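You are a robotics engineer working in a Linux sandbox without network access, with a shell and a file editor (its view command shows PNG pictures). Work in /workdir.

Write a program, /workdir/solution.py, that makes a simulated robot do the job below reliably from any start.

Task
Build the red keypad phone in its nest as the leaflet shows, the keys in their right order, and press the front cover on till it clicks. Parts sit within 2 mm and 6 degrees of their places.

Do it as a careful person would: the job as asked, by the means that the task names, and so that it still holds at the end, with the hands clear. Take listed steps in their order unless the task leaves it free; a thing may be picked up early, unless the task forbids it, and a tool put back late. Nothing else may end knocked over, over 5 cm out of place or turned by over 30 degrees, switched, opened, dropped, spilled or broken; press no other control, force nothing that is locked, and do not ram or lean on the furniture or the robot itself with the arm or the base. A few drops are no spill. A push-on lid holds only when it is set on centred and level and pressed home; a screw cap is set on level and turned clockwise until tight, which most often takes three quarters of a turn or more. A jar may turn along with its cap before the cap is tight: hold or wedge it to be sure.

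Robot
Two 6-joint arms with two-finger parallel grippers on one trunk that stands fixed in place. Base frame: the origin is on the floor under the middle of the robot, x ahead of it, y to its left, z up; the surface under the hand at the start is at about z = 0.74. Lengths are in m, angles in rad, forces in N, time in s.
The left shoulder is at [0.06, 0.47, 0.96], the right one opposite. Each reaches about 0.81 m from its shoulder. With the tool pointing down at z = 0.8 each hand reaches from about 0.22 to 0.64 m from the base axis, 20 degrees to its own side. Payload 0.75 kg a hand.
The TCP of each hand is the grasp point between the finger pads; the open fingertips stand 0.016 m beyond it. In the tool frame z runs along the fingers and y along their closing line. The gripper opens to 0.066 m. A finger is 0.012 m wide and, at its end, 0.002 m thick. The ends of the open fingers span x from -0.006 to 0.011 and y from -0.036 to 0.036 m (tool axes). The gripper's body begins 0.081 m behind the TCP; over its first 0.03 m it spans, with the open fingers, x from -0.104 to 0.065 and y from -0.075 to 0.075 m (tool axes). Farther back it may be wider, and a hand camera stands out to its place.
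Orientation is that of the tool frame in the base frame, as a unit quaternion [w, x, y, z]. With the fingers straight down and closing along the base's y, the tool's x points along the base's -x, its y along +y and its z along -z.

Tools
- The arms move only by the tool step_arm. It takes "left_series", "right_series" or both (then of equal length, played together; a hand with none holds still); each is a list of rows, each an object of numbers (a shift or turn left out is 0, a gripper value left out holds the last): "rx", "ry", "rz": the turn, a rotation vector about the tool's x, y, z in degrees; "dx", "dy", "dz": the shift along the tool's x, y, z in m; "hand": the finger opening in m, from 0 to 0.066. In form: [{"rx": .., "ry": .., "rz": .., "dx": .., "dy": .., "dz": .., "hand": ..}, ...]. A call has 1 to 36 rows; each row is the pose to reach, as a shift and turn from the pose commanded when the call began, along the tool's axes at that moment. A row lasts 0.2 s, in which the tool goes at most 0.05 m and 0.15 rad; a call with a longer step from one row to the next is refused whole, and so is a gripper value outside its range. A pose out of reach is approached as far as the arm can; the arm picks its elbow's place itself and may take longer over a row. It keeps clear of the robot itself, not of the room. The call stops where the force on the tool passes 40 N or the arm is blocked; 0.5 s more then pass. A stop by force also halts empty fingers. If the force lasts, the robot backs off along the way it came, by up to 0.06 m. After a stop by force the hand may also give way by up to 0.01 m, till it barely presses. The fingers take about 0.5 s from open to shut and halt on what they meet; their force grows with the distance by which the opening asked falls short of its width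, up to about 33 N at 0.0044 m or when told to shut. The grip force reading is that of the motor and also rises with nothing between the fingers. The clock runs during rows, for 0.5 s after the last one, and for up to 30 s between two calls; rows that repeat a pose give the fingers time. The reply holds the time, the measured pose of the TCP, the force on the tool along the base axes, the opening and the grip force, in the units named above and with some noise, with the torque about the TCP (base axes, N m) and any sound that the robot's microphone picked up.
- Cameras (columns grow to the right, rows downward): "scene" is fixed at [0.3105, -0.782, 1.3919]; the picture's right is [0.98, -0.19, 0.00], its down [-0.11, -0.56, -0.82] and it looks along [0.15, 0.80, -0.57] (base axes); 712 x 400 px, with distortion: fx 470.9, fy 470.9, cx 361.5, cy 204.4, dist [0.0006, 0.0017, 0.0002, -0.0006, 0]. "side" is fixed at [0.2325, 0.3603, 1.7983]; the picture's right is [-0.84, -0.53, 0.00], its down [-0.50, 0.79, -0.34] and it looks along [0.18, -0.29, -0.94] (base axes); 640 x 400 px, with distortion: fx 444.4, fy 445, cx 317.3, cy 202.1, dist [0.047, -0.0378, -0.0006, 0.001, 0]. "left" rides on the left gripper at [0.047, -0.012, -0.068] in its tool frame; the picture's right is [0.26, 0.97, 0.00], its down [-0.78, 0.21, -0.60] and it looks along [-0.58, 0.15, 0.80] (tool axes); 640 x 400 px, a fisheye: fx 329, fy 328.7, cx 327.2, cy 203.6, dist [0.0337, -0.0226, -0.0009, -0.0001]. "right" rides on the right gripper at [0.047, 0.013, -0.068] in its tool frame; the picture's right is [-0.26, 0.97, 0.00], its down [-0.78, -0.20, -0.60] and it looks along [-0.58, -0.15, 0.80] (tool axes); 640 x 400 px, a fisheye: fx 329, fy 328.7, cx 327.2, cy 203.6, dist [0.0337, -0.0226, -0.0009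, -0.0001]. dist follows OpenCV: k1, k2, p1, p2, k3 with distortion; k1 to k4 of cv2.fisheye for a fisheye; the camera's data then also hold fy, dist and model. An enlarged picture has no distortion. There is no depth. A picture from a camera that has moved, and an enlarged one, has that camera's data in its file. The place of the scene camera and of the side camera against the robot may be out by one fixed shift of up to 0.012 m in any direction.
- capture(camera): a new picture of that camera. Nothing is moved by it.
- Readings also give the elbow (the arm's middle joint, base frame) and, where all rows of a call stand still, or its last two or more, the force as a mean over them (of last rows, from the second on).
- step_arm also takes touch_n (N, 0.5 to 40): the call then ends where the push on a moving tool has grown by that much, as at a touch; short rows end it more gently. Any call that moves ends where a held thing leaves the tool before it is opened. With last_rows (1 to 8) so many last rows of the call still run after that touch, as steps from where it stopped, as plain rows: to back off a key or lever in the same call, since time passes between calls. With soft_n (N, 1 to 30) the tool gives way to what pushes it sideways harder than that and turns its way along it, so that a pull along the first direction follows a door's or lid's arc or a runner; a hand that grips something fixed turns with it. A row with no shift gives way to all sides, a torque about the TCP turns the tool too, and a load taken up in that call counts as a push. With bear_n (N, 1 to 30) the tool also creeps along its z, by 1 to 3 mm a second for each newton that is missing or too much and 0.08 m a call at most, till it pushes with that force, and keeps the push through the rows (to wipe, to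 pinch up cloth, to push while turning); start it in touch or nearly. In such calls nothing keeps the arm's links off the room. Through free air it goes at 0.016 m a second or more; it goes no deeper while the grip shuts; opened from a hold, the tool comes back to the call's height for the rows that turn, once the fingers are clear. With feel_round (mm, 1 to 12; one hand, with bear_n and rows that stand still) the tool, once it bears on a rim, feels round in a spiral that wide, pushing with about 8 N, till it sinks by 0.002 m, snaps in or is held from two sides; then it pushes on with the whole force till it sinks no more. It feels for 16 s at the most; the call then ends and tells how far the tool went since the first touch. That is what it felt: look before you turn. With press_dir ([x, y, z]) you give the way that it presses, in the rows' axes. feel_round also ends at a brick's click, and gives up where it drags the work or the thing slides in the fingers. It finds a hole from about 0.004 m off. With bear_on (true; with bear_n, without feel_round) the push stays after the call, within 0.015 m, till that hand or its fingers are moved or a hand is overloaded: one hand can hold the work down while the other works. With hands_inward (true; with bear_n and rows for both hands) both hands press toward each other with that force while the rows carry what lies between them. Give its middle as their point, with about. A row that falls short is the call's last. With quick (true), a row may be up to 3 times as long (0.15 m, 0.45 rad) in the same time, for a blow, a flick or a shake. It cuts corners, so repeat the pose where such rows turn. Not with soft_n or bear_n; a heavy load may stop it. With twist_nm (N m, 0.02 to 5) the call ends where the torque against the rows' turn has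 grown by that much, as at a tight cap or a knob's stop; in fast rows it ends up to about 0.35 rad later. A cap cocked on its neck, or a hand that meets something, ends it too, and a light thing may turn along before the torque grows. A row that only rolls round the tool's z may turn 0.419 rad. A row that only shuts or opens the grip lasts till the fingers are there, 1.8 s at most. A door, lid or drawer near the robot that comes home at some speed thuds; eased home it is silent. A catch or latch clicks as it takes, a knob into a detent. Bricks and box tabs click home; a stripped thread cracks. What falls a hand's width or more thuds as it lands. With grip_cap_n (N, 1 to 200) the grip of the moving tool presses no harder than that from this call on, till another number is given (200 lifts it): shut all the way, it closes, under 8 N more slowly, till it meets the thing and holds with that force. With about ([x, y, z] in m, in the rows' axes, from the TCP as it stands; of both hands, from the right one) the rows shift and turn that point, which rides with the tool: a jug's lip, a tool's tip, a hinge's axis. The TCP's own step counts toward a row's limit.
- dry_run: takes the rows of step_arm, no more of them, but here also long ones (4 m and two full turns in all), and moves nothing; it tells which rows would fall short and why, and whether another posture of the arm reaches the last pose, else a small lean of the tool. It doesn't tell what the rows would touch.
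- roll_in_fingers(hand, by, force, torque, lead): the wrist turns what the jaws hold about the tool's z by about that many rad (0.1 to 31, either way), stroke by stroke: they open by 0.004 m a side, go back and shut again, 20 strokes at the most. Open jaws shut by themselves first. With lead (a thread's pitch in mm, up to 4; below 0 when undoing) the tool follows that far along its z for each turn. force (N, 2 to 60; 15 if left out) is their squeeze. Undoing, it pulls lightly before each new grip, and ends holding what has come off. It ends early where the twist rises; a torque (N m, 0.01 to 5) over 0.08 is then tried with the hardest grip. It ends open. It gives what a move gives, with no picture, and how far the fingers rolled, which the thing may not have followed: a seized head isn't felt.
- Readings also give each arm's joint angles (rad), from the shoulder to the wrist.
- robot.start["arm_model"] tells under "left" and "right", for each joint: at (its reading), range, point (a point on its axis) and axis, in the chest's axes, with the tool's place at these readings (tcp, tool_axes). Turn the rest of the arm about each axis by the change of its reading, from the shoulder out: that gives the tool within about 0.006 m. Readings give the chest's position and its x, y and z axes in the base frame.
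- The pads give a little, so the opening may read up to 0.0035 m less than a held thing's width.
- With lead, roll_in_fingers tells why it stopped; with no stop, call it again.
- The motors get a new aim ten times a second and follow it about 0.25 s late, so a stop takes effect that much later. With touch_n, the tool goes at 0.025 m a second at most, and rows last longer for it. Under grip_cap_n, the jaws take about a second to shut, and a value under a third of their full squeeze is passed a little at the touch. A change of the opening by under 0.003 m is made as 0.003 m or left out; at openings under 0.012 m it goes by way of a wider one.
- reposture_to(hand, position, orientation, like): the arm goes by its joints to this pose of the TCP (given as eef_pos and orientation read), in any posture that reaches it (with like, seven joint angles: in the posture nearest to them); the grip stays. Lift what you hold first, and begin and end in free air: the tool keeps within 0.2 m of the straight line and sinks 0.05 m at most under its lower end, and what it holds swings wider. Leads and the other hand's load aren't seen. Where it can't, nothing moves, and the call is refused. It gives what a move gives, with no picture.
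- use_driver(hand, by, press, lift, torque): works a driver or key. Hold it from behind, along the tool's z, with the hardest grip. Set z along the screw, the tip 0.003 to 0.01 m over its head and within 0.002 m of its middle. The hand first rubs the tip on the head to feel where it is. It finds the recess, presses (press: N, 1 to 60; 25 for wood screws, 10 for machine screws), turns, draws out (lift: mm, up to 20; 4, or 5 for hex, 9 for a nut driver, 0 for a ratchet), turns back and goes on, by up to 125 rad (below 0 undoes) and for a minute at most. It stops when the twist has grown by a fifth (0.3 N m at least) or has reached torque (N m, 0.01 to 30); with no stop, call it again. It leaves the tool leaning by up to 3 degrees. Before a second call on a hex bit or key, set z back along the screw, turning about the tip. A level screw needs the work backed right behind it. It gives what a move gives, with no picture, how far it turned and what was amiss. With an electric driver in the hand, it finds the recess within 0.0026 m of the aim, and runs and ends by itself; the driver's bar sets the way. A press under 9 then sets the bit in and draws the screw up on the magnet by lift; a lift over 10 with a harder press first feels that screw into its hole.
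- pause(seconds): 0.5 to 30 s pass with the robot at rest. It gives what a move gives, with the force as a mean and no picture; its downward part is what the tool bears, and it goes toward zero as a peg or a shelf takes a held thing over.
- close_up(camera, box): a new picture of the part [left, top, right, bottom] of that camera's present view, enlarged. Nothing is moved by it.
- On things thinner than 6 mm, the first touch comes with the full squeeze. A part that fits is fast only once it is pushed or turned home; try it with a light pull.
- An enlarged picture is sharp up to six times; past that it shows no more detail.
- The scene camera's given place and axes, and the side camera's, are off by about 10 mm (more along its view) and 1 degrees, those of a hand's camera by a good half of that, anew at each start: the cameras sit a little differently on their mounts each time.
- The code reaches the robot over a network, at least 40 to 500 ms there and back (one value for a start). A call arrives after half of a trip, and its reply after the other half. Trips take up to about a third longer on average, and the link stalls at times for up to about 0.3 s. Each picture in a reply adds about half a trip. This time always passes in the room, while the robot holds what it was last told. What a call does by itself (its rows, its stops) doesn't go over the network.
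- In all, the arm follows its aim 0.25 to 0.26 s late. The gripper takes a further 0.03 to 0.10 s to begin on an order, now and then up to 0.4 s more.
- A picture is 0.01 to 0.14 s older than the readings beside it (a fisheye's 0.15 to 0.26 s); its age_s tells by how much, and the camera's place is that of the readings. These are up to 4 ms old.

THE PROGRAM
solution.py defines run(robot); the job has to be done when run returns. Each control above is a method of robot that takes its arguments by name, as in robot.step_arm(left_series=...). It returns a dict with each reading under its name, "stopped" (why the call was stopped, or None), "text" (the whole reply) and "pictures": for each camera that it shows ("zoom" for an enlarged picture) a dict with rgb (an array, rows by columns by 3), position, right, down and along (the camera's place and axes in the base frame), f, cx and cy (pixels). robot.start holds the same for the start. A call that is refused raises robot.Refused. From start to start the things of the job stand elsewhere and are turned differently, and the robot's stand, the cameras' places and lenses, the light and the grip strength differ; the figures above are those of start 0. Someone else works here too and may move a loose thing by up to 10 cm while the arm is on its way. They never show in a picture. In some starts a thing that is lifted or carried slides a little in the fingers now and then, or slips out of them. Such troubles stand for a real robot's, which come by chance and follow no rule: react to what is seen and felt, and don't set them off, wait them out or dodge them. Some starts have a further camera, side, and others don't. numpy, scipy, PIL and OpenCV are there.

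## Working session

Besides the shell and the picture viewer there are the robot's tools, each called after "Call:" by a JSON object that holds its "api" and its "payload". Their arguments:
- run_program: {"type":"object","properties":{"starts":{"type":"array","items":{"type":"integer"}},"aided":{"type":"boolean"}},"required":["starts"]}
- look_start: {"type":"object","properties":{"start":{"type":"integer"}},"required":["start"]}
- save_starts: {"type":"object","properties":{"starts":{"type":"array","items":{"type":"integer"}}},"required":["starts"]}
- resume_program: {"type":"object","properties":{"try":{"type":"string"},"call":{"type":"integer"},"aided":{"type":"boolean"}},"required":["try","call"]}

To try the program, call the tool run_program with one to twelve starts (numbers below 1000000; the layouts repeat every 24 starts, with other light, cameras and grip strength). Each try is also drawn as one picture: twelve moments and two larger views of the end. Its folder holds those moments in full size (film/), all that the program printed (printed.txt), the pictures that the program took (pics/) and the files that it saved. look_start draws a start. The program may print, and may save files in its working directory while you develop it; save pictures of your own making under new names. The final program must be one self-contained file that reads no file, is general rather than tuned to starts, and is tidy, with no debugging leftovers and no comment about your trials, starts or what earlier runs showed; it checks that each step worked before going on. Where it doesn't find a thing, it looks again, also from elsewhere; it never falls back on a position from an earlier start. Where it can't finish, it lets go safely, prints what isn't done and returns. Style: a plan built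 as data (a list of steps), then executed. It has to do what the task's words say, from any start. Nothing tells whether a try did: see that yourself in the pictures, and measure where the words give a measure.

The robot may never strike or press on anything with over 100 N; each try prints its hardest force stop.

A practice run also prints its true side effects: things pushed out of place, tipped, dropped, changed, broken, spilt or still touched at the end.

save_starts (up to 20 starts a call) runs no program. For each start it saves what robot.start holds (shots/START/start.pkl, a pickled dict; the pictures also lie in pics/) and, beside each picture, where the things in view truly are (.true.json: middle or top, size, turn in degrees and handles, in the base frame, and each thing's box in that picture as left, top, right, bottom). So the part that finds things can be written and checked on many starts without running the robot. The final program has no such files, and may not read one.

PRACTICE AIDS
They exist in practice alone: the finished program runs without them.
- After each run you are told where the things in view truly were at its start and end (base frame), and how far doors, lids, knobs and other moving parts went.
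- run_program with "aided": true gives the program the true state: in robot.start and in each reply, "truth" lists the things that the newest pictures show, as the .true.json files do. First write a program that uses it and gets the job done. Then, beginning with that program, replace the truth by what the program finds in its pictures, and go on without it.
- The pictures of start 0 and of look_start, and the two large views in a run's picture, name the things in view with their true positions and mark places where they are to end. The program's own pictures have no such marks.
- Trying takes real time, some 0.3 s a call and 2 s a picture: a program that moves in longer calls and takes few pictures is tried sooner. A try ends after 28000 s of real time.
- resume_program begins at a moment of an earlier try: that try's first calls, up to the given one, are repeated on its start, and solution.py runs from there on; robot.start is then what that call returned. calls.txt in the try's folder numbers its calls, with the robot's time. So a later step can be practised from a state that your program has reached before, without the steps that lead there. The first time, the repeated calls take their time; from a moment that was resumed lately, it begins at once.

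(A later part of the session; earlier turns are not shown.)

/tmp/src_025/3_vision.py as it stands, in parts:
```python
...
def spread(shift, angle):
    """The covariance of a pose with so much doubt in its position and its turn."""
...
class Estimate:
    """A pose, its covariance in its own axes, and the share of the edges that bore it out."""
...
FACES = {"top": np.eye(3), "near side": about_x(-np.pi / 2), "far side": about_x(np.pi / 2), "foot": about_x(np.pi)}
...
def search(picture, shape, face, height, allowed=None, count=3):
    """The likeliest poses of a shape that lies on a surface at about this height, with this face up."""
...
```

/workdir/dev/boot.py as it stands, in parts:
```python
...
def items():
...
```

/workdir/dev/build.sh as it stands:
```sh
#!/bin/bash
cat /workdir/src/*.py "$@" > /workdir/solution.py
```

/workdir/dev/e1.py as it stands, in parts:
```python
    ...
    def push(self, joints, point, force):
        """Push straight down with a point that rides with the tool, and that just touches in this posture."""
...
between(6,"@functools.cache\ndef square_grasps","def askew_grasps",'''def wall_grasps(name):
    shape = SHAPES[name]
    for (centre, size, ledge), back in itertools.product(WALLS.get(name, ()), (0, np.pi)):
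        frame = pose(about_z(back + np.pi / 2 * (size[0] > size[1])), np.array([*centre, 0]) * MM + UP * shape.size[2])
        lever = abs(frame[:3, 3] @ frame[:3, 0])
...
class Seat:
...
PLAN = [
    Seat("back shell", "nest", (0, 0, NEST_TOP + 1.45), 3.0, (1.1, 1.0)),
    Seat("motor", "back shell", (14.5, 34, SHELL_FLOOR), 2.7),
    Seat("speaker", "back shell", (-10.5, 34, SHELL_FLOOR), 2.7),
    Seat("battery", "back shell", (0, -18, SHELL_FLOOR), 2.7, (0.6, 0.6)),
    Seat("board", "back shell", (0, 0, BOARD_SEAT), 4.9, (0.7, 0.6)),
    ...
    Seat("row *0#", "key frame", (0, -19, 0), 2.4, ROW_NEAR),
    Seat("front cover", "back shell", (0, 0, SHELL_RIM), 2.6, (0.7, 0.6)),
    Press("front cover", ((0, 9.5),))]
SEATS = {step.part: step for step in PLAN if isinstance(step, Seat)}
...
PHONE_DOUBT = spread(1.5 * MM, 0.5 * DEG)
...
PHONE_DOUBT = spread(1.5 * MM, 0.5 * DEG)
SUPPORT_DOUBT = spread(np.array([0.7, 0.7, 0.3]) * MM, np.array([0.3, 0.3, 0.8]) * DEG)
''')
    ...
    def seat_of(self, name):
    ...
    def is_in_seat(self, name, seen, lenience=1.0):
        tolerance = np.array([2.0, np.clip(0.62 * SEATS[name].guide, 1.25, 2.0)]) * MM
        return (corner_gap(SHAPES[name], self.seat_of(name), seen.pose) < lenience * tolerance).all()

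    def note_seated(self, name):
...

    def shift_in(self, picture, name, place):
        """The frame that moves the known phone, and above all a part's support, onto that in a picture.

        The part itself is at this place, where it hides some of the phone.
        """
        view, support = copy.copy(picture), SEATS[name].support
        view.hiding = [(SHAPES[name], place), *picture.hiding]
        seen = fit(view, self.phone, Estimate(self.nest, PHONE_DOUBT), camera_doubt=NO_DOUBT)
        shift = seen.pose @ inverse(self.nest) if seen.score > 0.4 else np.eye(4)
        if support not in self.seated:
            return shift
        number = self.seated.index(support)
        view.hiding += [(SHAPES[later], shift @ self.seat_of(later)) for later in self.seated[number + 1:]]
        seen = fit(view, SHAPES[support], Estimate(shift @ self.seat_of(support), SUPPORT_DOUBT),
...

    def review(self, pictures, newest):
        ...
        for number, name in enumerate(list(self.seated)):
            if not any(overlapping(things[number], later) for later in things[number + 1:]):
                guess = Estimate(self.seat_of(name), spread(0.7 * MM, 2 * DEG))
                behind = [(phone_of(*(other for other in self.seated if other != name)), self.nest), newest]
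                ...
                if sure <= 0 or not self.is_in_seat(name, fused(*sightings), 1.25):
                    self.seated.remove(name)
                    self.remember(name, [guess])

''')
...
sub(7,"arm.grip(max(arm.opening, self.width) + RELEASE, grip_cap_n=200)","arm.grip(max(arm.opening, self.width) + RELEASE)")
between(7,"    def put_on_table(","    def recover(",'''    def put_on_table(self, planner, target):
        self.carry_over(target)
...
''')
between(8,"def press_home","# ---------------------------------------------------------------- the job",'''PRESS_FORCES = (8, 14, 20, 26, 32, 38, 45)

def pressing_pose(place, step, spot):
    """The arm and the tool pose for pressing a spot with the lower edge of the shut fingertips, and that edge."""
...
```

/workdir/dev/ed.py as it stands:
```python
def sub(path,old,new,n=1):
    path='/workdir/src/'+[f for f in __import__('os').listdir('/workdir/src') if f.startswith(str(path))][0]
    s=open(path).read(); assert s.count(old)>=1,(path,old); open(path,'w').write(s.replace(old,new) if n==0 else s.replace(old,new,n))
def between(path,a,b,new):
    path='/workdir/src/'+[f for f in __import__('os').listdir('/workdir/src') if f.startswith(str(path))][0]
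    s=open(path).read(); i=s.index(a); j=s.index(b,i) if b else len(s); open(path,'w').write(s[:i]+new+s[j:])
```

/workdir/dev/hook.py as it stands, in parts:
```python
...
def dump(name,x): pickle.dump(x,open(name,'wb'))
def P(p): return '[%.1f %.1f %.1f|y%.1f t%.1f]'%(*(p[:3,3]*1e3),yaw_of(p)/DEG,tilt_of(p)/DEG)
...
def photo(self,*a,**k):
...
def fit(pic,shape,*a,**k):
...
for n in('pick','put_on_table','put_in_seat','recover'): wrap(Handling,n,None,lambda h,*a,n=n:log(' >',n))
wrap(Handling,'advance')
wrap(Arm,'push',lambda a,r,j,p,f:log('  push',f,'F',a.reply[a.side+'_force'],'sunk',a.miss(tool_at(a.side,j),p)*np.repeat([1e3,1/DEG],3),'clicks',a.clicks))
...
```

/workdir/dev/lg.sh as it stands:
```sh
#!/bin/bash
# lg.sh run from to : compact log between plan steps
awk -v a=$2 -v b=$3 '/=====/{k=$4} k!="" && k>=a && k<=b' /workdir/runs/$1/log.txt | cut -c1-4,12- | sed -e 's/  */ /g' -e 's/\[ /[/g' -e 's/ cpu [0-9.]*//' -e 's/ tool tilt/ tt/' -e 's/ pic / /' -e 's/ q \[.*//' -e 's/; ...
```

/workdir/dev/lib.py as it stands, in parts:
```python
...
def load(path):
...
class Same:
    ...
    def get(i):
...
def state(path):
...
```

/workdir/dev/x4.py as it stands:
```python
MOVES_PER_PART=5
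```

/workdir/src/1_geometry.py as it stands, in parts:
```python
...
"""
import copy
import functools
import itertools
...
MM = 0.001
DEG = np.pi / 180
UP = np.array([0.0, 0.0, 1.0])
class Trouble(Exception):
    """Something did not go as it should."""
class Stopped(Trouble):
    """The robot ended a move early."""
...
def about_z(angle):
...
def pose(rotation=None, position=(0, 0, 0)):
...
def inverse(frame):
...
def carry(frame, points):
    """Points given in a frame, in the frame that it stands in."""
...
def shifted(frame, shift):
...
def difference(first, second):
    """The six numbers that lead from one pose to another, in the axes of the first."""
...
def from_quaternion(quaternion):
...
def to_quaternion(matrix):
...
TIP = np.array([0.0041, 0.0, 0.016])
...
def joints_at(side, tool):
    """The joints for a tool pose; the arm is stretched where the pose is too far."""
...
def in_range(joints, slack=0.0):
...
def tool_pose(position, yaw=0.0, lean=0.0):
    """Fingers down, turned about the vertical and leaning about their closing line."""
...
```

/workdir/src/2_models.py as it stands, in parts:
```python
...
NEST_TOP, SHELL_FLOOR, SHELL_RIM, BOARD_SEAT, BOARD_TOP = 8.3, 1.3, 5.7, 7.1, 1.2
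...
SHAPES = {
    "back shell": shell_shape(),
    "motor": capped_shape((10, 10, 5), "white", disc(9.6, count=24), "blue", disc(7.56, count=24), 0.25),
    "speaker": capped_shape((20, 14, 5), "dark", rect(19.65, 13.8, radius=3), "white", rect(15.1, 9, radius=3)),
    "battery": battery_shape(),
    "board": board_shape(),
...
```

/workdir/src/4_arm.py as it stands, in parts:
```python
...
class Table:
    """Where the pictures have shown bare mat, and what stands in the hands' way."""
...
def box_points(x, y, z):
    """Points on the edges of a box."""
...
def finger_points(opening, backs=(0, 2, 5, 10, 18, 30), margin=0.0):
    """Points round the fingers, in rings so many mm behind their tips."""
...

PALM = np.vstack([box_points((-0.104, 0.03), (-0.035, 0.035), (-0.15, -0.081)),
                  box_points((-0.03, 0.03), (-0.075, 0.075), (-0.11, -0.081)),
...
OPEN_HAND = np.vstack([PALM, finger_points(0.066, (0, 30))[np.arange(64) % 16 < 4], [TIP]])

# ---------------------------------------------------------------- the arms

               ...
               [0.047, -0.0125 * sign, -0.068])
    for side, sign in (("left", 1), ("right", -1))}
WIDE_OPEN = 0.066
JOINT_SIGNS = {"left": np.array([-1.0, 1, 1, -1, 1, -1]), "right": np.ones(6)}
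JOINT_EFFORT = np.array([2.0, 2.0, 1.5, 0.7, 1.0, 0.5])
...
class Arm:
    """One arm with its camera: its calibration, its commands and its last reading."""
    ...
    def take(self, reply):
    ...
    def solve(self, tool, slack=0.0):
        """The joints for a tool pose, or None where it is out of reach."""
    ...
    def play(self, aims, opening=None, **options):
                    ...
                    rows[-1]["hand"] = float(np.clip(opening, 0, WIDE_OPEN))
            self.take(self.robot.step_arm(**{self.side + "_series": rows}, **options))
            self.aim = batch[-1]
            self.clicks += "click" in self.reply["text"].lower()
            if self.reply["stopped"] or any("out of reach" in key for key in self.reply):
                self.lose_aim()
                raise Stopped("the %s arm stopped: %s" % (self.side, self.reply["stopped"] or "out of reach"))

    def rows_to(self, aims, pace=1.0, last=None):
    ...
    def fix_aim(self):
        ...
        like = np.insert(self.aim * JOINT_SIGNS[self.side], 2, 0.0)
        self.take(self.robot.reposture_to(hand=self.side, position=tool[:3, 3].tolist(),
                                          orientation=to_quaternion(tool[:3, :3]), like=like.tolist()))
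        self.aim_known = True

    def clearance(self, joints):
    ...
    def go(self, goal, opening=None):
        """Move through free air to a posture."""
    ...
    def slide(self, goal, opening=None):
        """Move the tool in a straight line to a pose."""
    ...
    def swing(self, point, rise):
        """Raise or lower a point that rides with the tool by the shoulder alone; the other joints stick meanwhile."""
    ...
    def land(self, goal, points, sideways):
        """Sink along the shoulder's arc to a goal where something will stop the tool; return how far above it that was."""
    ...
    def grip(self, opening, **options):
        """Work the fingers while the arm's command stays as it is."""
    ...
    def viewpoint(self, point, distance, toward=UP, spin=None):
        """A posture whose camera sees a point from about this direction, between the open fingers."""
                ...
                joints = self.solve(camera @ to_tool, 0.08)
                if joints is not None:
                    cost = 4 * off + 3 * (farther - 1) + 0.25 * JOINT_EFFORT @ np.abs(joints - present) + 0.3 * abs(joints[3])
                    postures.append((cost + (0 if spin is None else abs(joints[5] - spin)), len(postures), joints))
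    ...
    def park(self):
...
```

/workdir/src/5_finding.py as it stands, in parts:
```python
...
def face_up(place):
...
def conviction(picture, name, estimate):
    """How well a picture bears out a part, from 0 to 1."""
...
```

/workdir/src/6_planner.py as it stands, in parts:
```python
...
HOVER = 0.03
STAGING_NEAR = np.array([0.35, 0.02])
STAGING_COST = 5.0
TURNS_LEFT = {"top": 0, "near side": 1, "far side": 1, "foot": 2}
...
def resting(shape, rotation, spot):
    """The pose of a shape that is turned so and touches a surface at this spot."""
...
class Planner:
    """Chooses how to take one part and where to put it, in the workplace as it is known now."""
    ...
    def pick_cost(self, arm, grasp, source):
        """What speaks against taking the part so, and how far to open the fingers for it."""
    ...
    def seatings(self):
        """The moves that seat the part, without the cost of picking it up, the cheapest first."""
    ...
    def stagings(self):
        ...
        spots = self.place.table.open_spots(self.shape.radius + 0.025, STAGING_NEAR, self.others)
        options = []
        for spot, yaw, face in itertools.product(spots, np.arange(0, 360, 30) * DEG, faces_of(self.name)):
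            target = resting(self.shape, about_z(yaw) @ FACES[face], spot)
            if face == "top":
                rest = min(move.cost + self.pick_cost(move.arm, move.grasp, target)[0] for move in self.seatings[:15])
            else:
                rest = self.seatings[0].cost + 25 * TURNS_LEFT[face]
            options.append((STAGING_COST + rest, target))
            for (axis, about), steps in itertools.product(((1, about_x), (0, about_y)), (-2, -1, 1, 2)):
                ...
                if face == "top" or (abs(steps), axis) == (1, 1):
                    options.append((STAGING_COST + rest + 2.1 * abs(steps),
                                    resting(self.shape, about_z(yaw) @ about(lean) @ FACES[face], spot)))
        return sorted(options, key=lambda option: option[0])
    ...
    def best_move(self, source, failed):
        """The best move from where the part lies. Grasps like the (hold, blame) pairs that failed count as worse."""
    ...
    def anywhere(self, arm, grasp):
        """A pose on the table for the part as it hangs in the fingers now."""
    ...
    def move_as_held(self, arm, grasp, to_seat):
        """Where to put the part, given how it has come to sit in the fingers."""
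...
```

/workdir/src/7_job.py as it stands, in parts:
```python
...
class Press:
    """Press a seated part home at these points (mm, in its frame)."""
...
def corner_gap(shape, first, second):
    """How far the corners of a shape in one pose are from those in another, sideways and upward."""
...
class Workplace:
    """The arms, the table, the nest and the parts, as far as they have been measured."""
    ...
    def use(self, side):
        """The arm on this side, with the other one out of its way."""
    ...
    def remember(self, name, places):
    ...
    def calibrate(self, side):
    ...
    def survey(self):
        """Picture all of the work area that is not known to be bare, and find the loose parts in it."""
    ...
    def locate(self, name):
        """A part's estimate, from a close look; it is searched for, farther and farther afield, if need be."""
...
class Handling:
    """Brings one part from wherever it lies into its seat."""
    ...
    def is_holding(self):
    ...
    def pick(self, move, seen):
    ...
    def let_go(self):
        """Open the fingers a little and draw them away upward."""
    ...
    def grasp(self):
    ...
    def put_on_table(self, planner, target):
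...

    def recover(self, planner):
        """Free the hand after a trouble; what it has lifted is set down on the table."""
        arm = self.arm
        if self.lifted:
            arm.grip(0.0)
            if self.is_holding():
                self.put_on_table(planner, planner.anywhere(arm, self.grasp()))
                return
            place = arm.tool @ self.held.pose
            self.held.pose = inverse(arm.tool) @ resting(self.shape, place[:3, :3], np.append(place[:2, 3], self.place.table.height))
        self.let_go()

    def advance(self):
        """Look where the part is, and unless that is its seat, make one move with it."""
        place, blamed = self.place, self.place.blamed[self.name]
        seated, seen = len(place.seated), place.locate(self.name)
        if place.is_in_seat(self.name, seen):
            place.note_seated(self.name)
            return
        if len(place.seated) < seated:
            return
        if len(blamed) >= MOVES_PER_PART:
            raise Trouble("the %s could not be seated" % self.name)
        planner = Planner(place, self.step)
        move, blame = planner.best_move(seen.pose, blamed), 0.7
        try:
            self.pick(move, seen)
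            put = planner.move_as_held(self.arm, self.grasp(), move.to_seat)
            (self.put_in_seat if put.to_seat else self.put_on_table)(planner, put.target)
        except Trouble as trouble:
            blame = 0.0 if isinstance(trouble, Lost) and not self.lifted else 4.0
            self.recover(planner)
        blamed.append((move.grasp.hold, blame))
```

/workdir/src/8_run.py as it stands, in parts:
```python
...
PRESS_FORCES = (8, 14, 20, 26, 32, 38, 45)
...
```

View /workdir/dev/v.png

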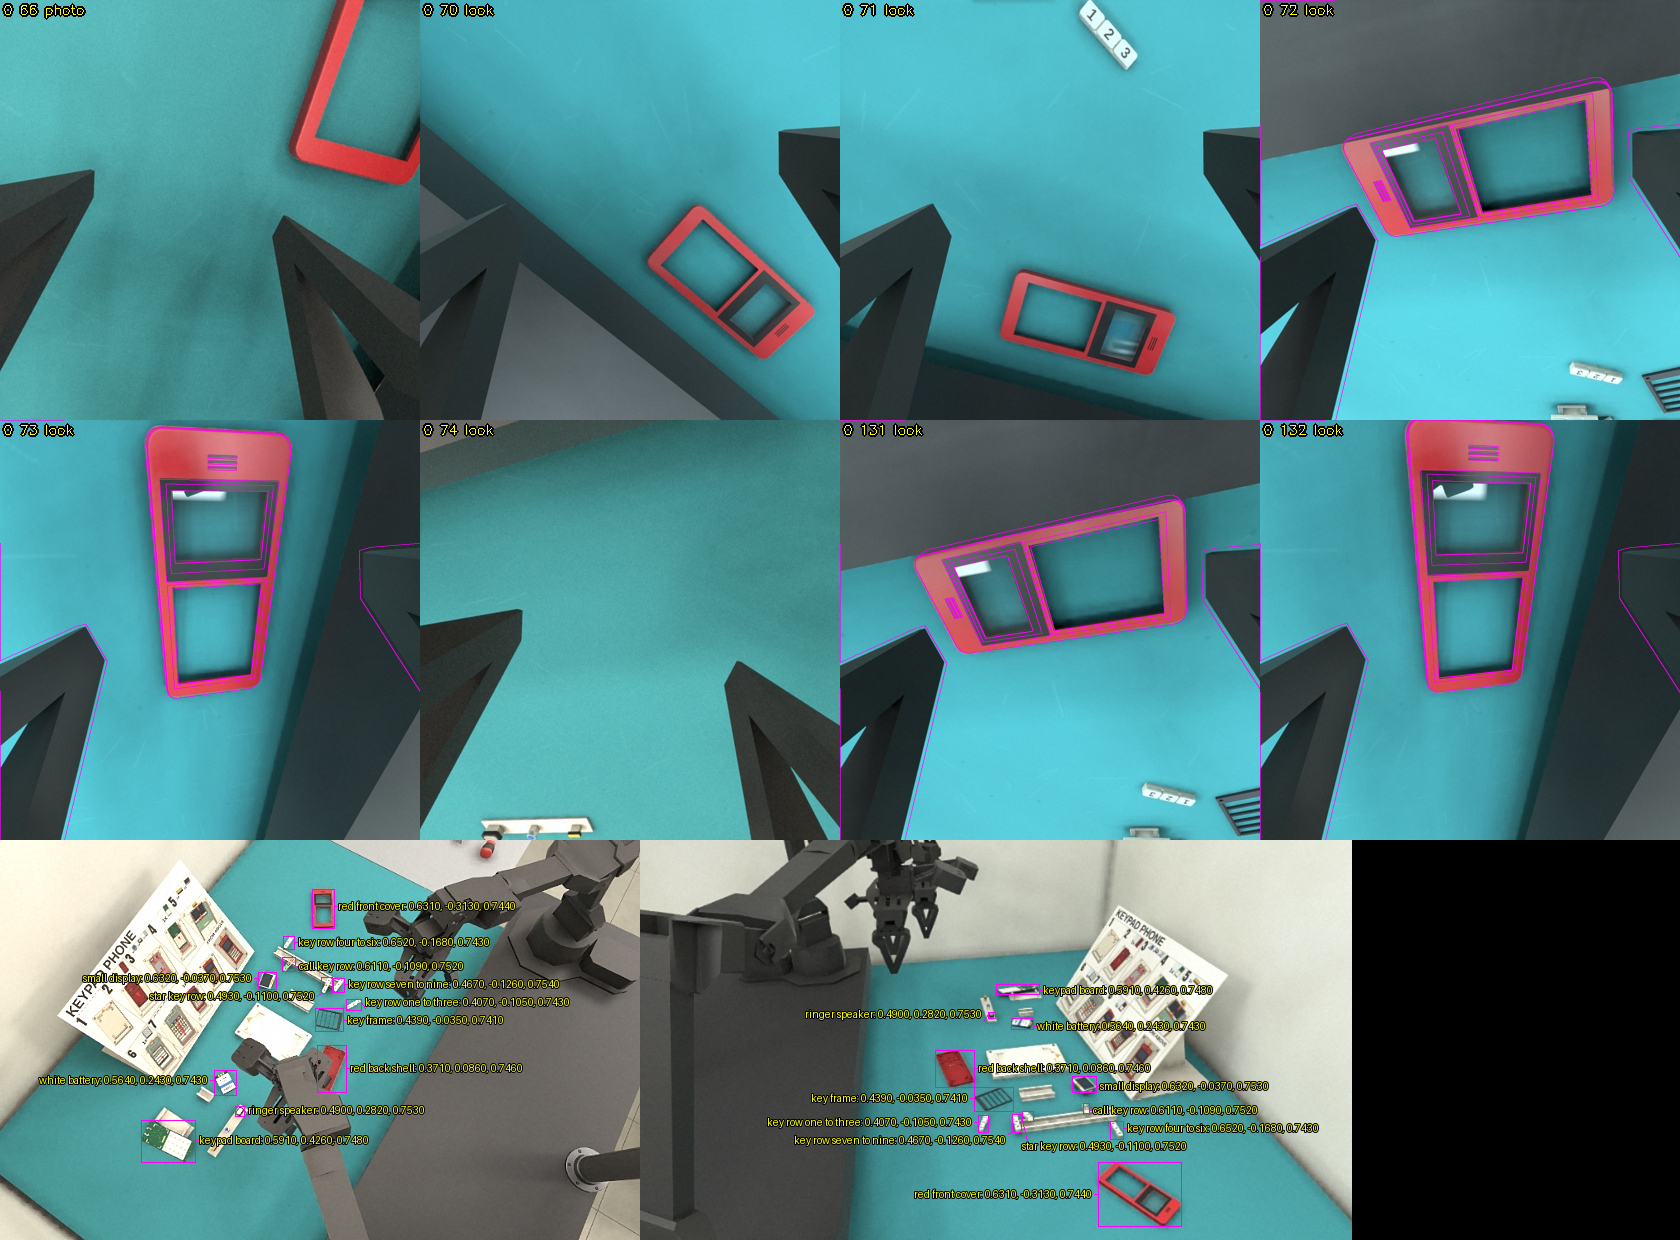

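```bash
cd /workdir/dev; cat > x6.py <<'EOF'
def run(robot):
    import pickle
    arm=Arm(robot,'right',Table(0.74)); out=[]
    start=pose(from_quaternion(robot.start['right_orientation']),robot.start['right_eef_pos'])
    for y,z,yaw,lean in itertools.product((-0.25,-0.05),(0.76,0.8,0.86,0.95),range(0,360,45),(0,25)):
        tools=[tool_pose((x,y,z),yaw*DEG,lean*DEG) for x in np.arange(0.40,0.095,-0.01)]
        if not in_range(joints_at('right',tools[10])): continue
        rows=[dict(zip(("dx","dy","dz","rx","ry","rz"),(difference(start,t)/[1,1,1,DEG,DEG,DEG]).round(5).tolist())) for t in tools]
        try: r=robot.dry_run(right_series=rows)
        except robot.Refused as e: out.append((y,z,yaw,lean,tools,'REFUSED %s'%e)); continue
        out.append((y,z,yaw,lean,tools,r['text']))
    pickle.dump(out,open('dry.pkl','wb')); print(len(out),out[0][-1][:700],r.get('time'))
EOF
./build.sh x6.py
```

```text
(no output)
```

Call:
{"api": "run_program", "payload": {"starts": [0], "aided": true}}

```text
start 0: the program ran to its end; ended at 21 s after 119 calls; force stops 0; side effects: none; picture: runs/027_start0/film.png
truly, at the start (base frame, m): red back shell middle [0.371, 0.086, 0.746], turned 10.0 degrees; white battery middle [0.564, 0.243, 0.743], turned -117.0 degrees; ringer speaker middle [0.49, 0.282, 0.753], turned -90.0 degrees; keypad board middle [0.591, 0.426, 0.748], turned -82.0 degrees; small display middle [0.632, -0.037, 0.753], turned -75.0 degrees; earpiece middle [0.49, 0.382, 0.753], turned -90.0 degrees; key frame middle [0.439, -0.035, 0.741], turned -70.0 degrees; call key row middle [0.611, -0.109, 0.752], turned -104.0 degrees; key row one to three middle [0.407, -0.105, 0.743], turned -115.0 degrees; key row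 four to six middle [0.652, -0.168, 0.743], turned -87.0 degrees; key row seven to nine middle [0.467, -0.126, 0.754], turned -92.0 degrees; star key row middle [0.493, -0.11, 0.752], turned -86.0 degrees; red front cover middle [0.631, -0.313, 0.744], turned -146.0 degrees
truly, at the end (base frame, m): red back shell middle [0.371, 0.086, 0.746], turned 10.0 degrees; white battery middle [0.564, 0.243, 0.743], turned -117.0 degrees; ringer speaker middle [0.49, 0.282, 0.753], turned -90.0 degrees; keypad board middle [0.591, 0.426, 0.748], turned -82.0 degrees; small display middle [0.632, -0.037, 0.753], turned -75.0 degrees; earpiece middle [0.49, 0.382, 0.753], turned -90.0 degrees; key frame middle [0.439, -0.035, 0.741], turned -70.0 degrees; call key row middle [0.611, -0.109, 0.752], turned -104.0 degrees; key row one to three middle [0.407, -0.105, 0.743], turned -115.0 degrees; key row four to six middle [0.652, -0.168, 0.743], turned -87.0 degrees; key row seven to nine middle [0.467, -0.126, 0.754], turned -92.0 degrees; star key row middle [0.493, -0.11, 0.752], turned -86.0 degrees; red front cover middle [0.631, -0.313, 0.744], turned -146.0 degrees
119 right hand would fall short: row 20, 21, 22, 23, 24, 25, 26, 27, 28, 29, 30, 31 (row 20: the arm would meet the robot's body; short by 0.003 m and 0.0 rad; no clear posture reaches the last pose from here) None
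```

```bash
cd /workdir/dev; export OMP_NUM_THREADS=1 OPENBLAS_NUM_THREADS=1; cat > c5.py <<'EOF'
from lib import *
import re
out=pickle.load(open('../runs/027_start0/dry.pkl','rb'))
res={}
for y,z,yaw,lean,tools,t in out:
    m=re.search(r"row (\d+): the arm would meet the robot's body; short by ([\d.]+) m",t)
    if not m: res.setdefault((y,z),[]).append('%d/%d:%s'%(yaw,lean,'-' if 'short' not in t else re.search(r'\(row (\d+): (\w+ \w+)',t).expand(r'\1 \2')[:10])); continue
    k=int(m[1])-1; T=shifted(tools[k],np.array([float(m[2]),0,0]))
    pts=carry(T,OPEN_HAND); j=np.argmin(pts[:,0])
    res.setdefault((y,z),[]).append('%d/%d:x%.0f p(%.0f,%.0f)'%(yaw,lean,T[0,3]*1e3,pts[j,0]*1e3,pts[j,2]*1e3))
for k,v in res.items(): print(k,'; '.join(v))
EOF
python c5.py
```

```text
(-0.25, 0.76) 0/0:x213 p(145,870); 0/25:x187 p(152,847); 45/0:x238 p(164,870); 45/25:x220 p(171,847); 90/0:x237 p(162,870); 90/25:x250 p(175,847); 135/0:x237 p(139,910); 135/25:x297 p(161,852); 180/0:x203 p(99,910); 180/25:x329 p(171,852); 270/0:x237 p(162,870); 270/25:x250 p(175,847); 315/0:x238 p(164,870); 315/25:x220 p(171,847)
(-0.25, 0.8) 0/0:x194 p(126,910); 0/25:x192 p(157,887); 45/0:x226 p(152,910); 45/25:x216 p(167,887); 90/0:x231 p(156,910); 90/25:x234 p(159,887); 135/0:x227 p(129,950); 135/25:x244 p(108,892); 180/0:x195 p(91,950); 180/25:x217 p(59,892); 270/0:x230 p(155,910); 270/25:x234 p(159,887); 315/0:x226 p(152,910); 315/25:x216 p(167,887)
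(-0.25, 0.86) 0/0:-; 0/25:-; 45/0:-; 45/25:-; 90/0:-; 90/25:-; 135/0:-; 135/25:-; 180/0:-; 180/25:-; 270/0:-; 270/25:-; 315/0:-; 315/25:-
(-0.25, 0.95) 0/0:-; 0/25:-; 45/0:-; 45/25:-; 90/0:-; 90/25:-; 135/0:-; 135/25:-; 180/0:-; 180/25:-; 270/0:-; 270/25:-; 315/0:-; 315/25:-
(-0.05, 0.76) 0/0:x203 p(135,870); 0/25:1 joint 2; 45/0:x238 p(164,870); 45/25:1 joint 2; 90/0:x237 p(162,870); 90/25:1 joint 2; 135/0:x237 p(139,910); 135/25:x297 p(161,852); 180/0:x203 p(99,910); 180/25:x329 p(171,852); 225/0:1 joint 6; 225/25:1 joint 6; 270/0:x237 p(162,870); 270/25:x250 p(175,847); 315/0:x238 p(164,870); 315/25:x222 p(173,847)
(-0.05, 0.8) 0/0:x192 p(124,910); 0/25:x191 p(156,887); 45/0:x225 p(151,910); 45/25:1 joint 2; 90/0:x229 p(154,910); 90/25:1 joint 2; 135/0:x225 p(127,950); 135/25:x242 p(106,892); 180/0:x194 p(90,950); 180/25:x212 p(54,892); 225/0:1 joint 6; 225/25:1 joint 6; 270/0:x229 p(154,910); 270/25:x234 p(159,887); 315/0:x225 p(151,910); 315/25:x216 p(167,887)
(-0.05, 0.86) 0/0:-; 0/25:-; 45/0:-; 45/25:1 joint 5; 90/0:-; 90/25:1 the arm; 135/0:-; 135/25:-; 180/0:-; 180/25:-; 225/0:1 joint 6; 225/25:1 joint 6; 270/0:-; 270/25:-; 315/0:-; 315/25:-
(-0.05, 0.95) 0/0:-; 0/25:1 the arm; 45/0:-; 90/0:-; 90/25:1 joint 5; 135/0:-; 135/25:-; 180/0:-; 180/25:-; 225/0:1 joint 6; 225/25:1 joint 6; 270/0:-; 270/25:-; 315/0:-; 315/25:-
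```

```bash
cd /workdir/dev; for s in 12 21 4 23 2; do echo == $s; ./lg.sh 026_start$s 3 3 | sed -n '/as held [rl]>seat/,$p' | grep -E 'phone|settle|see' | sed -e 's/\[[0-9. -]*|y[0-9.-]* \(t[0-9.]*\)\] /\1 /' -e 's/T\[\([0-9]* [0-9]* [0-9]*\)|/T[\1|/' | cut -c1-120; done
```

```text
== 12
 285 see 71 t4.5 0.7 d (0.2 0.3 0.6|2.6 -1.0 0.1) T[532 26 763|y-90 t2]
 285 phone 71 (-0.3 -0.2 -0.0|-0.8 -0.2 -0.2) 0.6 0.8 part off (1.7 -0.7 6.5|5.1 -1.0 0.5) T[532 26 763|y-90 t2]
 287 settle n 1 miss [-0.3 -0.7 -1.3 0.2 0.4 0. ]
 289 see 72 t1.4 0.8 d (-0.2 -0.3 -0.4|-2.7 0.9 -0.2) T[534 28 762|y-90 t1]
 289 phone 72 (-0.3 -0.1 -0.1|-1.0 -0.3 -0.2) 0.6 0.7 part off (-0.5 0.4 4.3|-0.4 0.8 -0.1) T[534 28 762|y-90 t1]
 304 settle n 15 miss [-0.2 -0.1 -0.4 0. -0.1 0.2]
 306 phone 73 (-0.6 -0.6 -0.2|-1.0 -0.4 -0.0) 0.7 0.8 part off (0.1 0.8 4.0|1.5 0.0 -0.4) T[533 28 761|y-90 t1]
 325 settle n 19 miss [0. 0. 1. 0.1 0.1 0.2]
 327 see 74 t2.6 0.7 d (-0.1 0.1 0.8|0.9 2.4 -0.0) T[532 28 761|y-90 t2]
 327 phone 74 (0.2 -0.2 0.0|-0.8 -0.4 -0.7) 0.6 0.7 part off (-1.2 -0.1 3.3|2.4 2.3 0.5) T[532 28 761|y-90 t2]
 346 settle n 19 miss [-0.4 0.5 0.7 0.1 -0.1 0. ]
== 21
 322 see 77 t3.0 0.7 d (0.0 0.1 0.1|1.2 0.0 -0.0) T[532 28 766|y-90 t2]
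 322 phone 77 (0.1 -0.5 0.5|-0.3 -0.1 0.3) 0.6 0.7 part off (-0.4 -0.4 7.7|3.4 -0.1 0.0) T[532 28 766|y-90 t2]
 328 settle n 5 miss [0.3 0.2 0.7 -0.1 0.1 -0.2]
 330 phone 78 (0.8 -0.5 0.4|-0.3 0.2 -0.3) 0.6 0.7 part off (-0.4 -0.0 3.1|1.7 -0.2 0.6) T[533 27 761|y-90 t1]
 346 settle n 16 miss [0.2 -0. -0.6 0.1 0.1 -0. ]
 348 phone 79 (1.1 -0.1 0.1|-0.5 0.3 -0.5) 0.6 0.7 part off (-0.4 -0.4 4.6|1.9 -0.1 0.2) T[532 27 762|y-90 t1]
 363 settle n 15 miss [0.1 0.1 0.7 -0.1 -0.1 0.3]
 365 phone 80 (1.2 0.3 0.0|-0.3 0.3 -0.9) 0.6 0.7 part off (0.1 -0.5 3.1|1.3 0.1 0.1) T[533 26 761|y-91 t0]
 381 settle n 16 miss [-0.1 -0.4 0.2 -0.2 -0. 0.2]
== 4
 341 see 81 t3.9 0.7 d (-0.0 0.5 0.4|4.0 0.2 -0.0) T[531 77 766|y-90 t1]
 341 phone 81 (-0.5 -0.0 0.0|-0.3 -0.8 -0.5) 0.7 0.7 part off (0.5 -1.2 7.8|4.3 0.8 0.4) T[531 77 766|y-90 t1]
 345 settle n 3 miss [-0.2 0.3 0.6 0.3 -0.1 -0.2]
 347 see 82 t1.7 0.6 d (-0.0 0.3 0.5|2.1 0.6 -0.1) T[532 78 761|y-90 t5]
 347 phone 82 (-0.4 0.3 -0.3|-0.9 -0.5 -0.4) 0.6 0.6 part off (-0.1 0.0 3.5|2.7 0.1 0.1) T[532 78 761|y-90 t5]
 350 settle n 3 miss [0.1 0.5 -0.5 -0.1 -0. -0. ]
 352 see 83 t2.7 0.5 d (-0.0 -0.2 0.0|-1.7 0.3 -0.2) T[533 77 761|y-90 t8]
 352 phone 83 (-0.7 -0.0 0.2|-0.5 -0.6 -0.5) 0.6 0.6 part off (0.7 0.3 3.4|-2.1 0.5 0.0) T[533 77 761|y-90 t8]
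 359 settle n 7 miss [-0.1 0.1 -0.1 -0.2 0.2 -0. ]
 361 phone 84 (-0.5 -0.5 0.2|-0.2 -0.5 -0.1) 0.6 0.6 part off (-0.1 0.4 3.5|-0.0 0.2 -0.4) T[532 78 761|y-90 t6]
 371 settle n 10 miss [-0.1 0.3 -0.8 -0. 0.1 0.2]
== 23
 289 see 74 t3.4 0.6 d (-0.2 0.2 -0.6|0.1 1.3 0.2) T[533 28 766|y-90 t8]
 289 phone 74 (0.1 -0.4 0.7|0.1 -0.2 0.1) 0.7 0.9 part off (-0.0 -0.0 9.5|0.1 3.5 0.1) T[533 28 766|y-90 t8]
 293 settle n 3 miss [-0.4 0.6 -1.1 -0.2 -0.1 0. ]
 295 phone 75 (0.0 -0.6 0.6|-0.0 -0.1 -0.1) 0.7 0.8 part off (0.4 0.7 5.2|0.1 1.7 0.0) T[534 27 762|y-90 t7]
 300 settle n 5 miss [-0.1 -0. 0.3 -0.2 0.1 0.2]
== 2
 350 see 82 t1.1 0.7 d (-0.1 -0.1 0.3|-1.2 0.6 0.1) T[533 26 770|y-90 t1]
 350 phone 82 (0.4 -0.3 0.1|-0.1 -0.6 -0.3) 0.6 0.8 part off (1.3 0.2 12.0|-1.0 0.7 0.3) T[533 26 770|y-90 t1]
 351 settle n 0 miss [0.4 -0.4 -0.4 -0.3 -0.4 -0.1]
 353 phone 83 (0.2 -0.5 0.3|-0.2 -0.5 -0.3) 0.6 0.8 part off (-0.2 -0.2 3.9|-0.1 0.2 0.1) T[533 27 762|y-90 t1]
 356 settle n 3 miss [-0.1 0.2 0.6 0.1 -0. -0.1]
```

```bash
cd /workdir/dev && cat > e2.py <<'EOF'
from ed import *
sub(4,'''            self.take(self.robot.step_arm(**{self.side + "_series": rows}, **options))
            self.aim = batch[-1]
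            self.clicks += "click" in self.reply["text"].lower()
''','''            try:
                self.take(self.robot.step_arm(**{self.side + "_series": rows}, **options))
            except self.robot.Refused as refusal:
                raise Stopped("the %s arm refused a move: %s" % (self.side, refusal)) from refusal
            self.aim = batch[-1]
            self.clicks += any(sound in str(self.reply.get("heard")) for sound in ("click", "snap"))
''')
sub(4,'''        self.take(self.robot.reposture_to(hand=self.side, position=tool[:3, 3].tolist(),
                                          orientation=to_quaternion(tool[:3, :3]), like=like.tolist()))
        self.aim_known = True
''','''        with contextlib.suppress(self.robot.Refused):
            self.take(self.robot.reposture_to(hand=self.side, position=tool[:3, 3].tolist(),
                                              orientation=to_quaternion(tool[:3, :3]), like=like.tolist()))
            self.aim_known = True
''')
sub(1,"import copy\n","import contextlib\nimport copy\n")
between(4,"PALM = np.vstack","# ---------------------------------------------------------------- the arms",'''def finger_corners(*backs):
    return finger_points(WIDE_OPEN, backs).reshape(-1, 16, 3)[:, :4].reshape(-1, 3)


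WIDE_OPEN = 0.066
PALM = np.vstack([box_points((-0.104, 0.03), (-0.035, 0.035), (-0.15, -0.081)),
                  box_points((-0.03, 0.03), (-0.075, 0.075), (-0.11, -0.081)),
                  box_points((0.035, 0.068), (-0.035, 0.035), (-0.11, -0.064)),
                  box_points((-0.03, 0.03), (-0.04, 0.04), (-0.22, -0.15)), finger_corners(70)])
OPEN_HAND = np.vstack([PALM, finger_corners(0, 30, 50), [TIP]])


''')
sub(4,'''    for side, sign in (("left", 1), ("right", -1))}
WIDE_OPEN = 0.066
''','''    for side, sign in (("left", 1), ("right", -1))}
NEAREST_CAMERA_X = 0.2
''')
sub(4,"                if joints is not None:\n                    cost = 4 * off","                if joints is not None and camera[0, 3] > NEAREST_CAMERA_X:\n                    cost = 4 * off")
sub(6,'''        options = []
        for spot, yaw, face''','''        options, onward = [], [move for move in self.seatings if move.grasp.depth <= move.grasp.thick][:15]
        for spot, yaw, face''')
sub(6,'''                rest = min(move.cost + self.pick_cost(move.arm, move.grasp, target)[0] for move in self.seatings[:15])
            else:
                rest = self.seatings[0].cost + 25 * TURNS_LEFT[face]
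            options.append((STAGING_COST + rest, target))''','''                rest = min((move.cost + self.pick_cost(move.arm, move.grasp, target)[0] for move in onward), default=np.inf)
            else:
                rest = self.seatings[0].cost + 25 * TURNS_LEFT[face]
            rest += STAGING_COST + 40 * max(STAGING_NEAR[0] - spot[0], 0)
            options.append((rest, target))''')
sub(6,"options.append((STAGING_COST + rest + 2.1 * abs(steps),\n                                    resting(self.shape, about_z(yaw) @ about(lean) @ FACES[face], spot)))",
"options.append((rest + 2.1 * abs(steps), resting(self.shape, about_z(yaw) @ about(lean) @ FACES[face], spot)))")
sub(7,'(0, 0, SHELL_RIM), 2.6, (0.7, 0.6))','(0, 0, SHELL_RIM + 0.9), 1.7, (0.7, 0.6))')
sub(7,'Press("front cover", ((0, 9.5),))','Press("front cover", ((0, 9.5), (0, 49), (0, -57)))')
sub(7,'''        tolerance = np.array([2.0, np.clip(0.62 * SEATS[name].guide, 1.25, 2.0)]) * MM
        return (corner_gap(SHAPES[name], self.seat_of(name), seen.pose) < lenience * tolerance).all()''','''        shape = SHAPES[name]
        tolerance = np.array([2 * MM, np.clip(0.62 * SEATS[name].guide, 1.25, 2) * MM + 0.008 * shape.radius])
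        return (corner_gap(shape, self.seat_of(name), seen.pose) < lenience * tolerance).all()''')
between(7,"    def recover(",None,'''    def recover(self, planner):
        """Free the hand after a trouble; what it has lifted is set down on the table."""
        arm = self.arm
        for _ in range(3 * self.lifted):
            with contextlib.suppress(Trouble):
                arm.grip(0.0)
                if self.is_holding():
                    return self.put_on_table(planner, planner.anywhere(arm, self.grasp()))
                place = arm.tool @ self.held.pose
                fallen = resting(self.shape, place[:3, :3], np.append(place[:2, 3], self.place.table.height))
                self.held.pose = inverse(arm.tool) @ fallen
            if not (self.lifted and self.is_holding()):
                break
        return self.let_go()

    def move(self, seen):
        """Make one move with the part from where it was seen: into its seat, or to a better place on the table."""
        blamed = self.place.blamed[self.name]
        if len(blamed) >= MOVES_PER_PART:
            raise Trouble("the %s could not be seated" % self.name)
        planner = Planner(self.place, self.step)
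        move = planner.best_move(seen.pose, blamed)
        try:
            self.pick(move, seen)
            put = planner.move_as_held(self.arm, self.grasp(), move.to_seat)
            (self.put_in_seat if put.to_seat else self.put_on_table)(planner, put.target)
            blamed.append((move.grasp.hold, 0.7))
        except Trouble as trouble:
            blamed.append((move.grasp.hold, 0.0 if isinstance(trouble, Lost) and not self.lifted else 4.0))
            self.recover(planner)

    def advance(self):
        """Look where the part is, and unless that is its seat or another has left its own, move it."""
        place = self.place
        seated, seen = len(place.seated), place.locate(self.name)
        if place.is_in_seat(self.name, seen):
            place.note_seated(self.name)
        elif len(place.seated) == seated:
            self.move(seen)
''')
sub(8,"PRESS_FORCES = (8, 14, 20, 26, 32, 38, 45)","PRESS_FORCES = range(8, 49, 4)")
between(8,"def press_home",None,'''def press_at(place, step, point):
    """Press one point of a seated part harder and harder till it clicks."""
    shape, seat = SHAPES[step.part], place.seat_of(step.part)
    spot = carry(seat, np.append(np.array(point) * MM, shape.size[2]))
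    arm, tool, edge = pressing_pose(place, step, spot)
    place.use(arm.side).go(arm.solve(shifted(tool, UP * HOVER)), WIDE_OPEN)
    picture = arm.photo(spot, shape.radius)
    seen = fit(picture, shape, Estimate(seat, PHONE_DOUBT), [(place.phone, place.nest)])
    if conviction(picture, step.part, seen) <= 0:
        return
    arm.grip(0.0)
    clicks = arm.clicks
    arm.land(seen.pose @ inverse(seat) @ tool, edge[None], 0.8 * MM)
    touching = arm.joints
    with contextlib.suppress(Stopped):
        for force in PRESS_FORCES:
            arm.push(touching, edge, force)
            if arm.clicks > clicks:
                break
    arm.push(touching, edge, 0.0)
    arm.swing(edge, 8 * MM)
    arm.slide(shifted(arm.tool, UP * HOVER))


def press_home(place, step):
    """Press at one point after another till the part has clicked; if it will not, set it on anew."""
    for point in step.points:
        press_at(place, step, point)
        if any(arm.clicks for arm in place.arms.values()):
            place.pressed.append(step.part)
            return
    place.unseat(step.part)
    Handling(place, SEATS[step.part]).move(place.locate(step.part))


# ---------------------------------------------------------------- the job

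MOST_STOPS = 6


def is_done(place, step):
    return step.part in (place.seated if isinstance(step, Seat) else place.pressed)


def carry_out(place, step):
    if isinstance(step, Seat):
        Handling(place, step).advance()
    else:
        press_home(place, step)


def work(place):
    """Always go on with the first step that is not done: a part that has left its seat comes up again."""
    stops = 0
    while step := next((step for step in PLAN if not is_done(place, step)), None):
        try:
            carry_out(place, step)
        except Stopped:
            stops += 1
            if stops > MOST_STOPS:
                raise


def run(robot):
    place = Workplace(robot)
    try:
        for side in place.arms:
            place.calibrate(side)
        place.survey()
        work(place)
    except Trouble as trouble:
        undone = ["%s the %s" % (type(step).__name__.lower(), step.part) for step in PLAN if not is_done(place, step)]
        print("Stopped: %s. Not done: %s." % (trouble, ", ".join(undone)))
    for arm in place.arms.values():
        with contextlib.suppress(Trouble):
            arm.park()
''')
sub(7,'''    def shift_in(self''','''    def unseat(self, name):
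        self.seated.remove(name)
        self.remember(name, [Estimate(self.seat_of(name), SEATED_DOUBT)])

    def shift_in(self''')
sub(7,"guess = Estimate(self.seat_of(name), spread(0.7 * MM, 2 * DEG))","guess = Estimate(self.seat_of(name), SEATED_DOUBT)")
sub(7,'''                    self.seated.remove(name)
                    self.remember(name, [guess])
''','''                    self.unseat(name)
''')
sub(7,"SUPPORT_DOUBT =","SEATED_DOUBT = spread(0.7 * MM, 2 * DEG)\nSUPPORT_DOUBT =")
EOF
python e2.py; sed -i "s/wrap(Handling,'advance')/wrap(Handling,'advance');wrap(Handling,'move')/" hook.py; echo "MOVES_PER_PART=6" > x4.py; ./build.sh hook.py x4.py; export OMP_NUM_THREADS=1 OPENBLAS_NUM_THREADS=1; cat > c4.py <<'EOF'
from lib import *
def mv(m):
    h=m.grasp.hold
    return '%s%s%s c%.0f w%.0f o%.0f l%.0f tip%s'%(m.arm.side[0],'L' if m.grasp.ledge else '' if m.grasp.square is None else '~','>seat' if m.to_seat else '>'+face_up(m.target)+P(m.target),m.cost,m.grasp.width*1e3,m.opening*1e3,np.degrees(np.arcsin(h[2,0])),np.round(carry(h,TIP)*1e3).astype(int))
S=pickle.load(open('../runs/026_start0/seen.pkl','rb'))
w=state('026_start0/state_2.pkl'); src=[q for j,n,q in S if n=='key frame'][0]
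print(mv(Planner(w,SEATS['key frame']).best_move(src,[])))
w=state('026_start0/state_4.pkl'); src=[q for j,n,q in S if n=='front cover' and j==132][0]
print(mv(Planner(w,SEATS['front cover']).best_move(src,[])))
w.seated.append('front cover')
for pt in PLAN[-1].points:
    a,t,e=pressing_pose(w,PLAN[-1],carry(w.seat_of('front cover'),np.append(np.array(pt)*MM,0.008))); print('  press',a.side,P(t),e*1e3,a.solve(t)/DEG)
for a in w.arms.values(): print(a.viewpoint(np.array([0.2,-0.1 if a.side=='right' else 0.1,0.74]),0.17)/DEG)
EOF
python c4.py; cp -r ../src /tmp/src_028
```

```text
r>top[340.0 -50.0 741.8|y180.0 t0.0] c12 w49 o59 l10 tip[0 0 1]
r~>top[320.0 -60.0 741.8|y180.0 t0.0] c9 w6 o16 l0 tip[-25 -24   2]
  press left [543.5 79.1 781.1|y-0.0 t155.0] [-0.9  0.  16. ] [-44.41  55.88  56.92  22.37  50.98 123.87]
  press left [585.4 85.4 780.6|y-60.0 t150.0] [-0.9  0.  16. ] [ -32.09   57.38   55.67  -20.56   41.79 -139.73]
  press left [479.8 80.0 781.8|y-15.0 t165.0] [-0.9  0.  16. ] [-45.52  48.    70.06   9.97  49.37 143.81]
[ 63.23  45.5   68.42   8.86  97.77 -14.98]
[-53.87  30.12  99.75 -30.65  63.92 -67.26]
```

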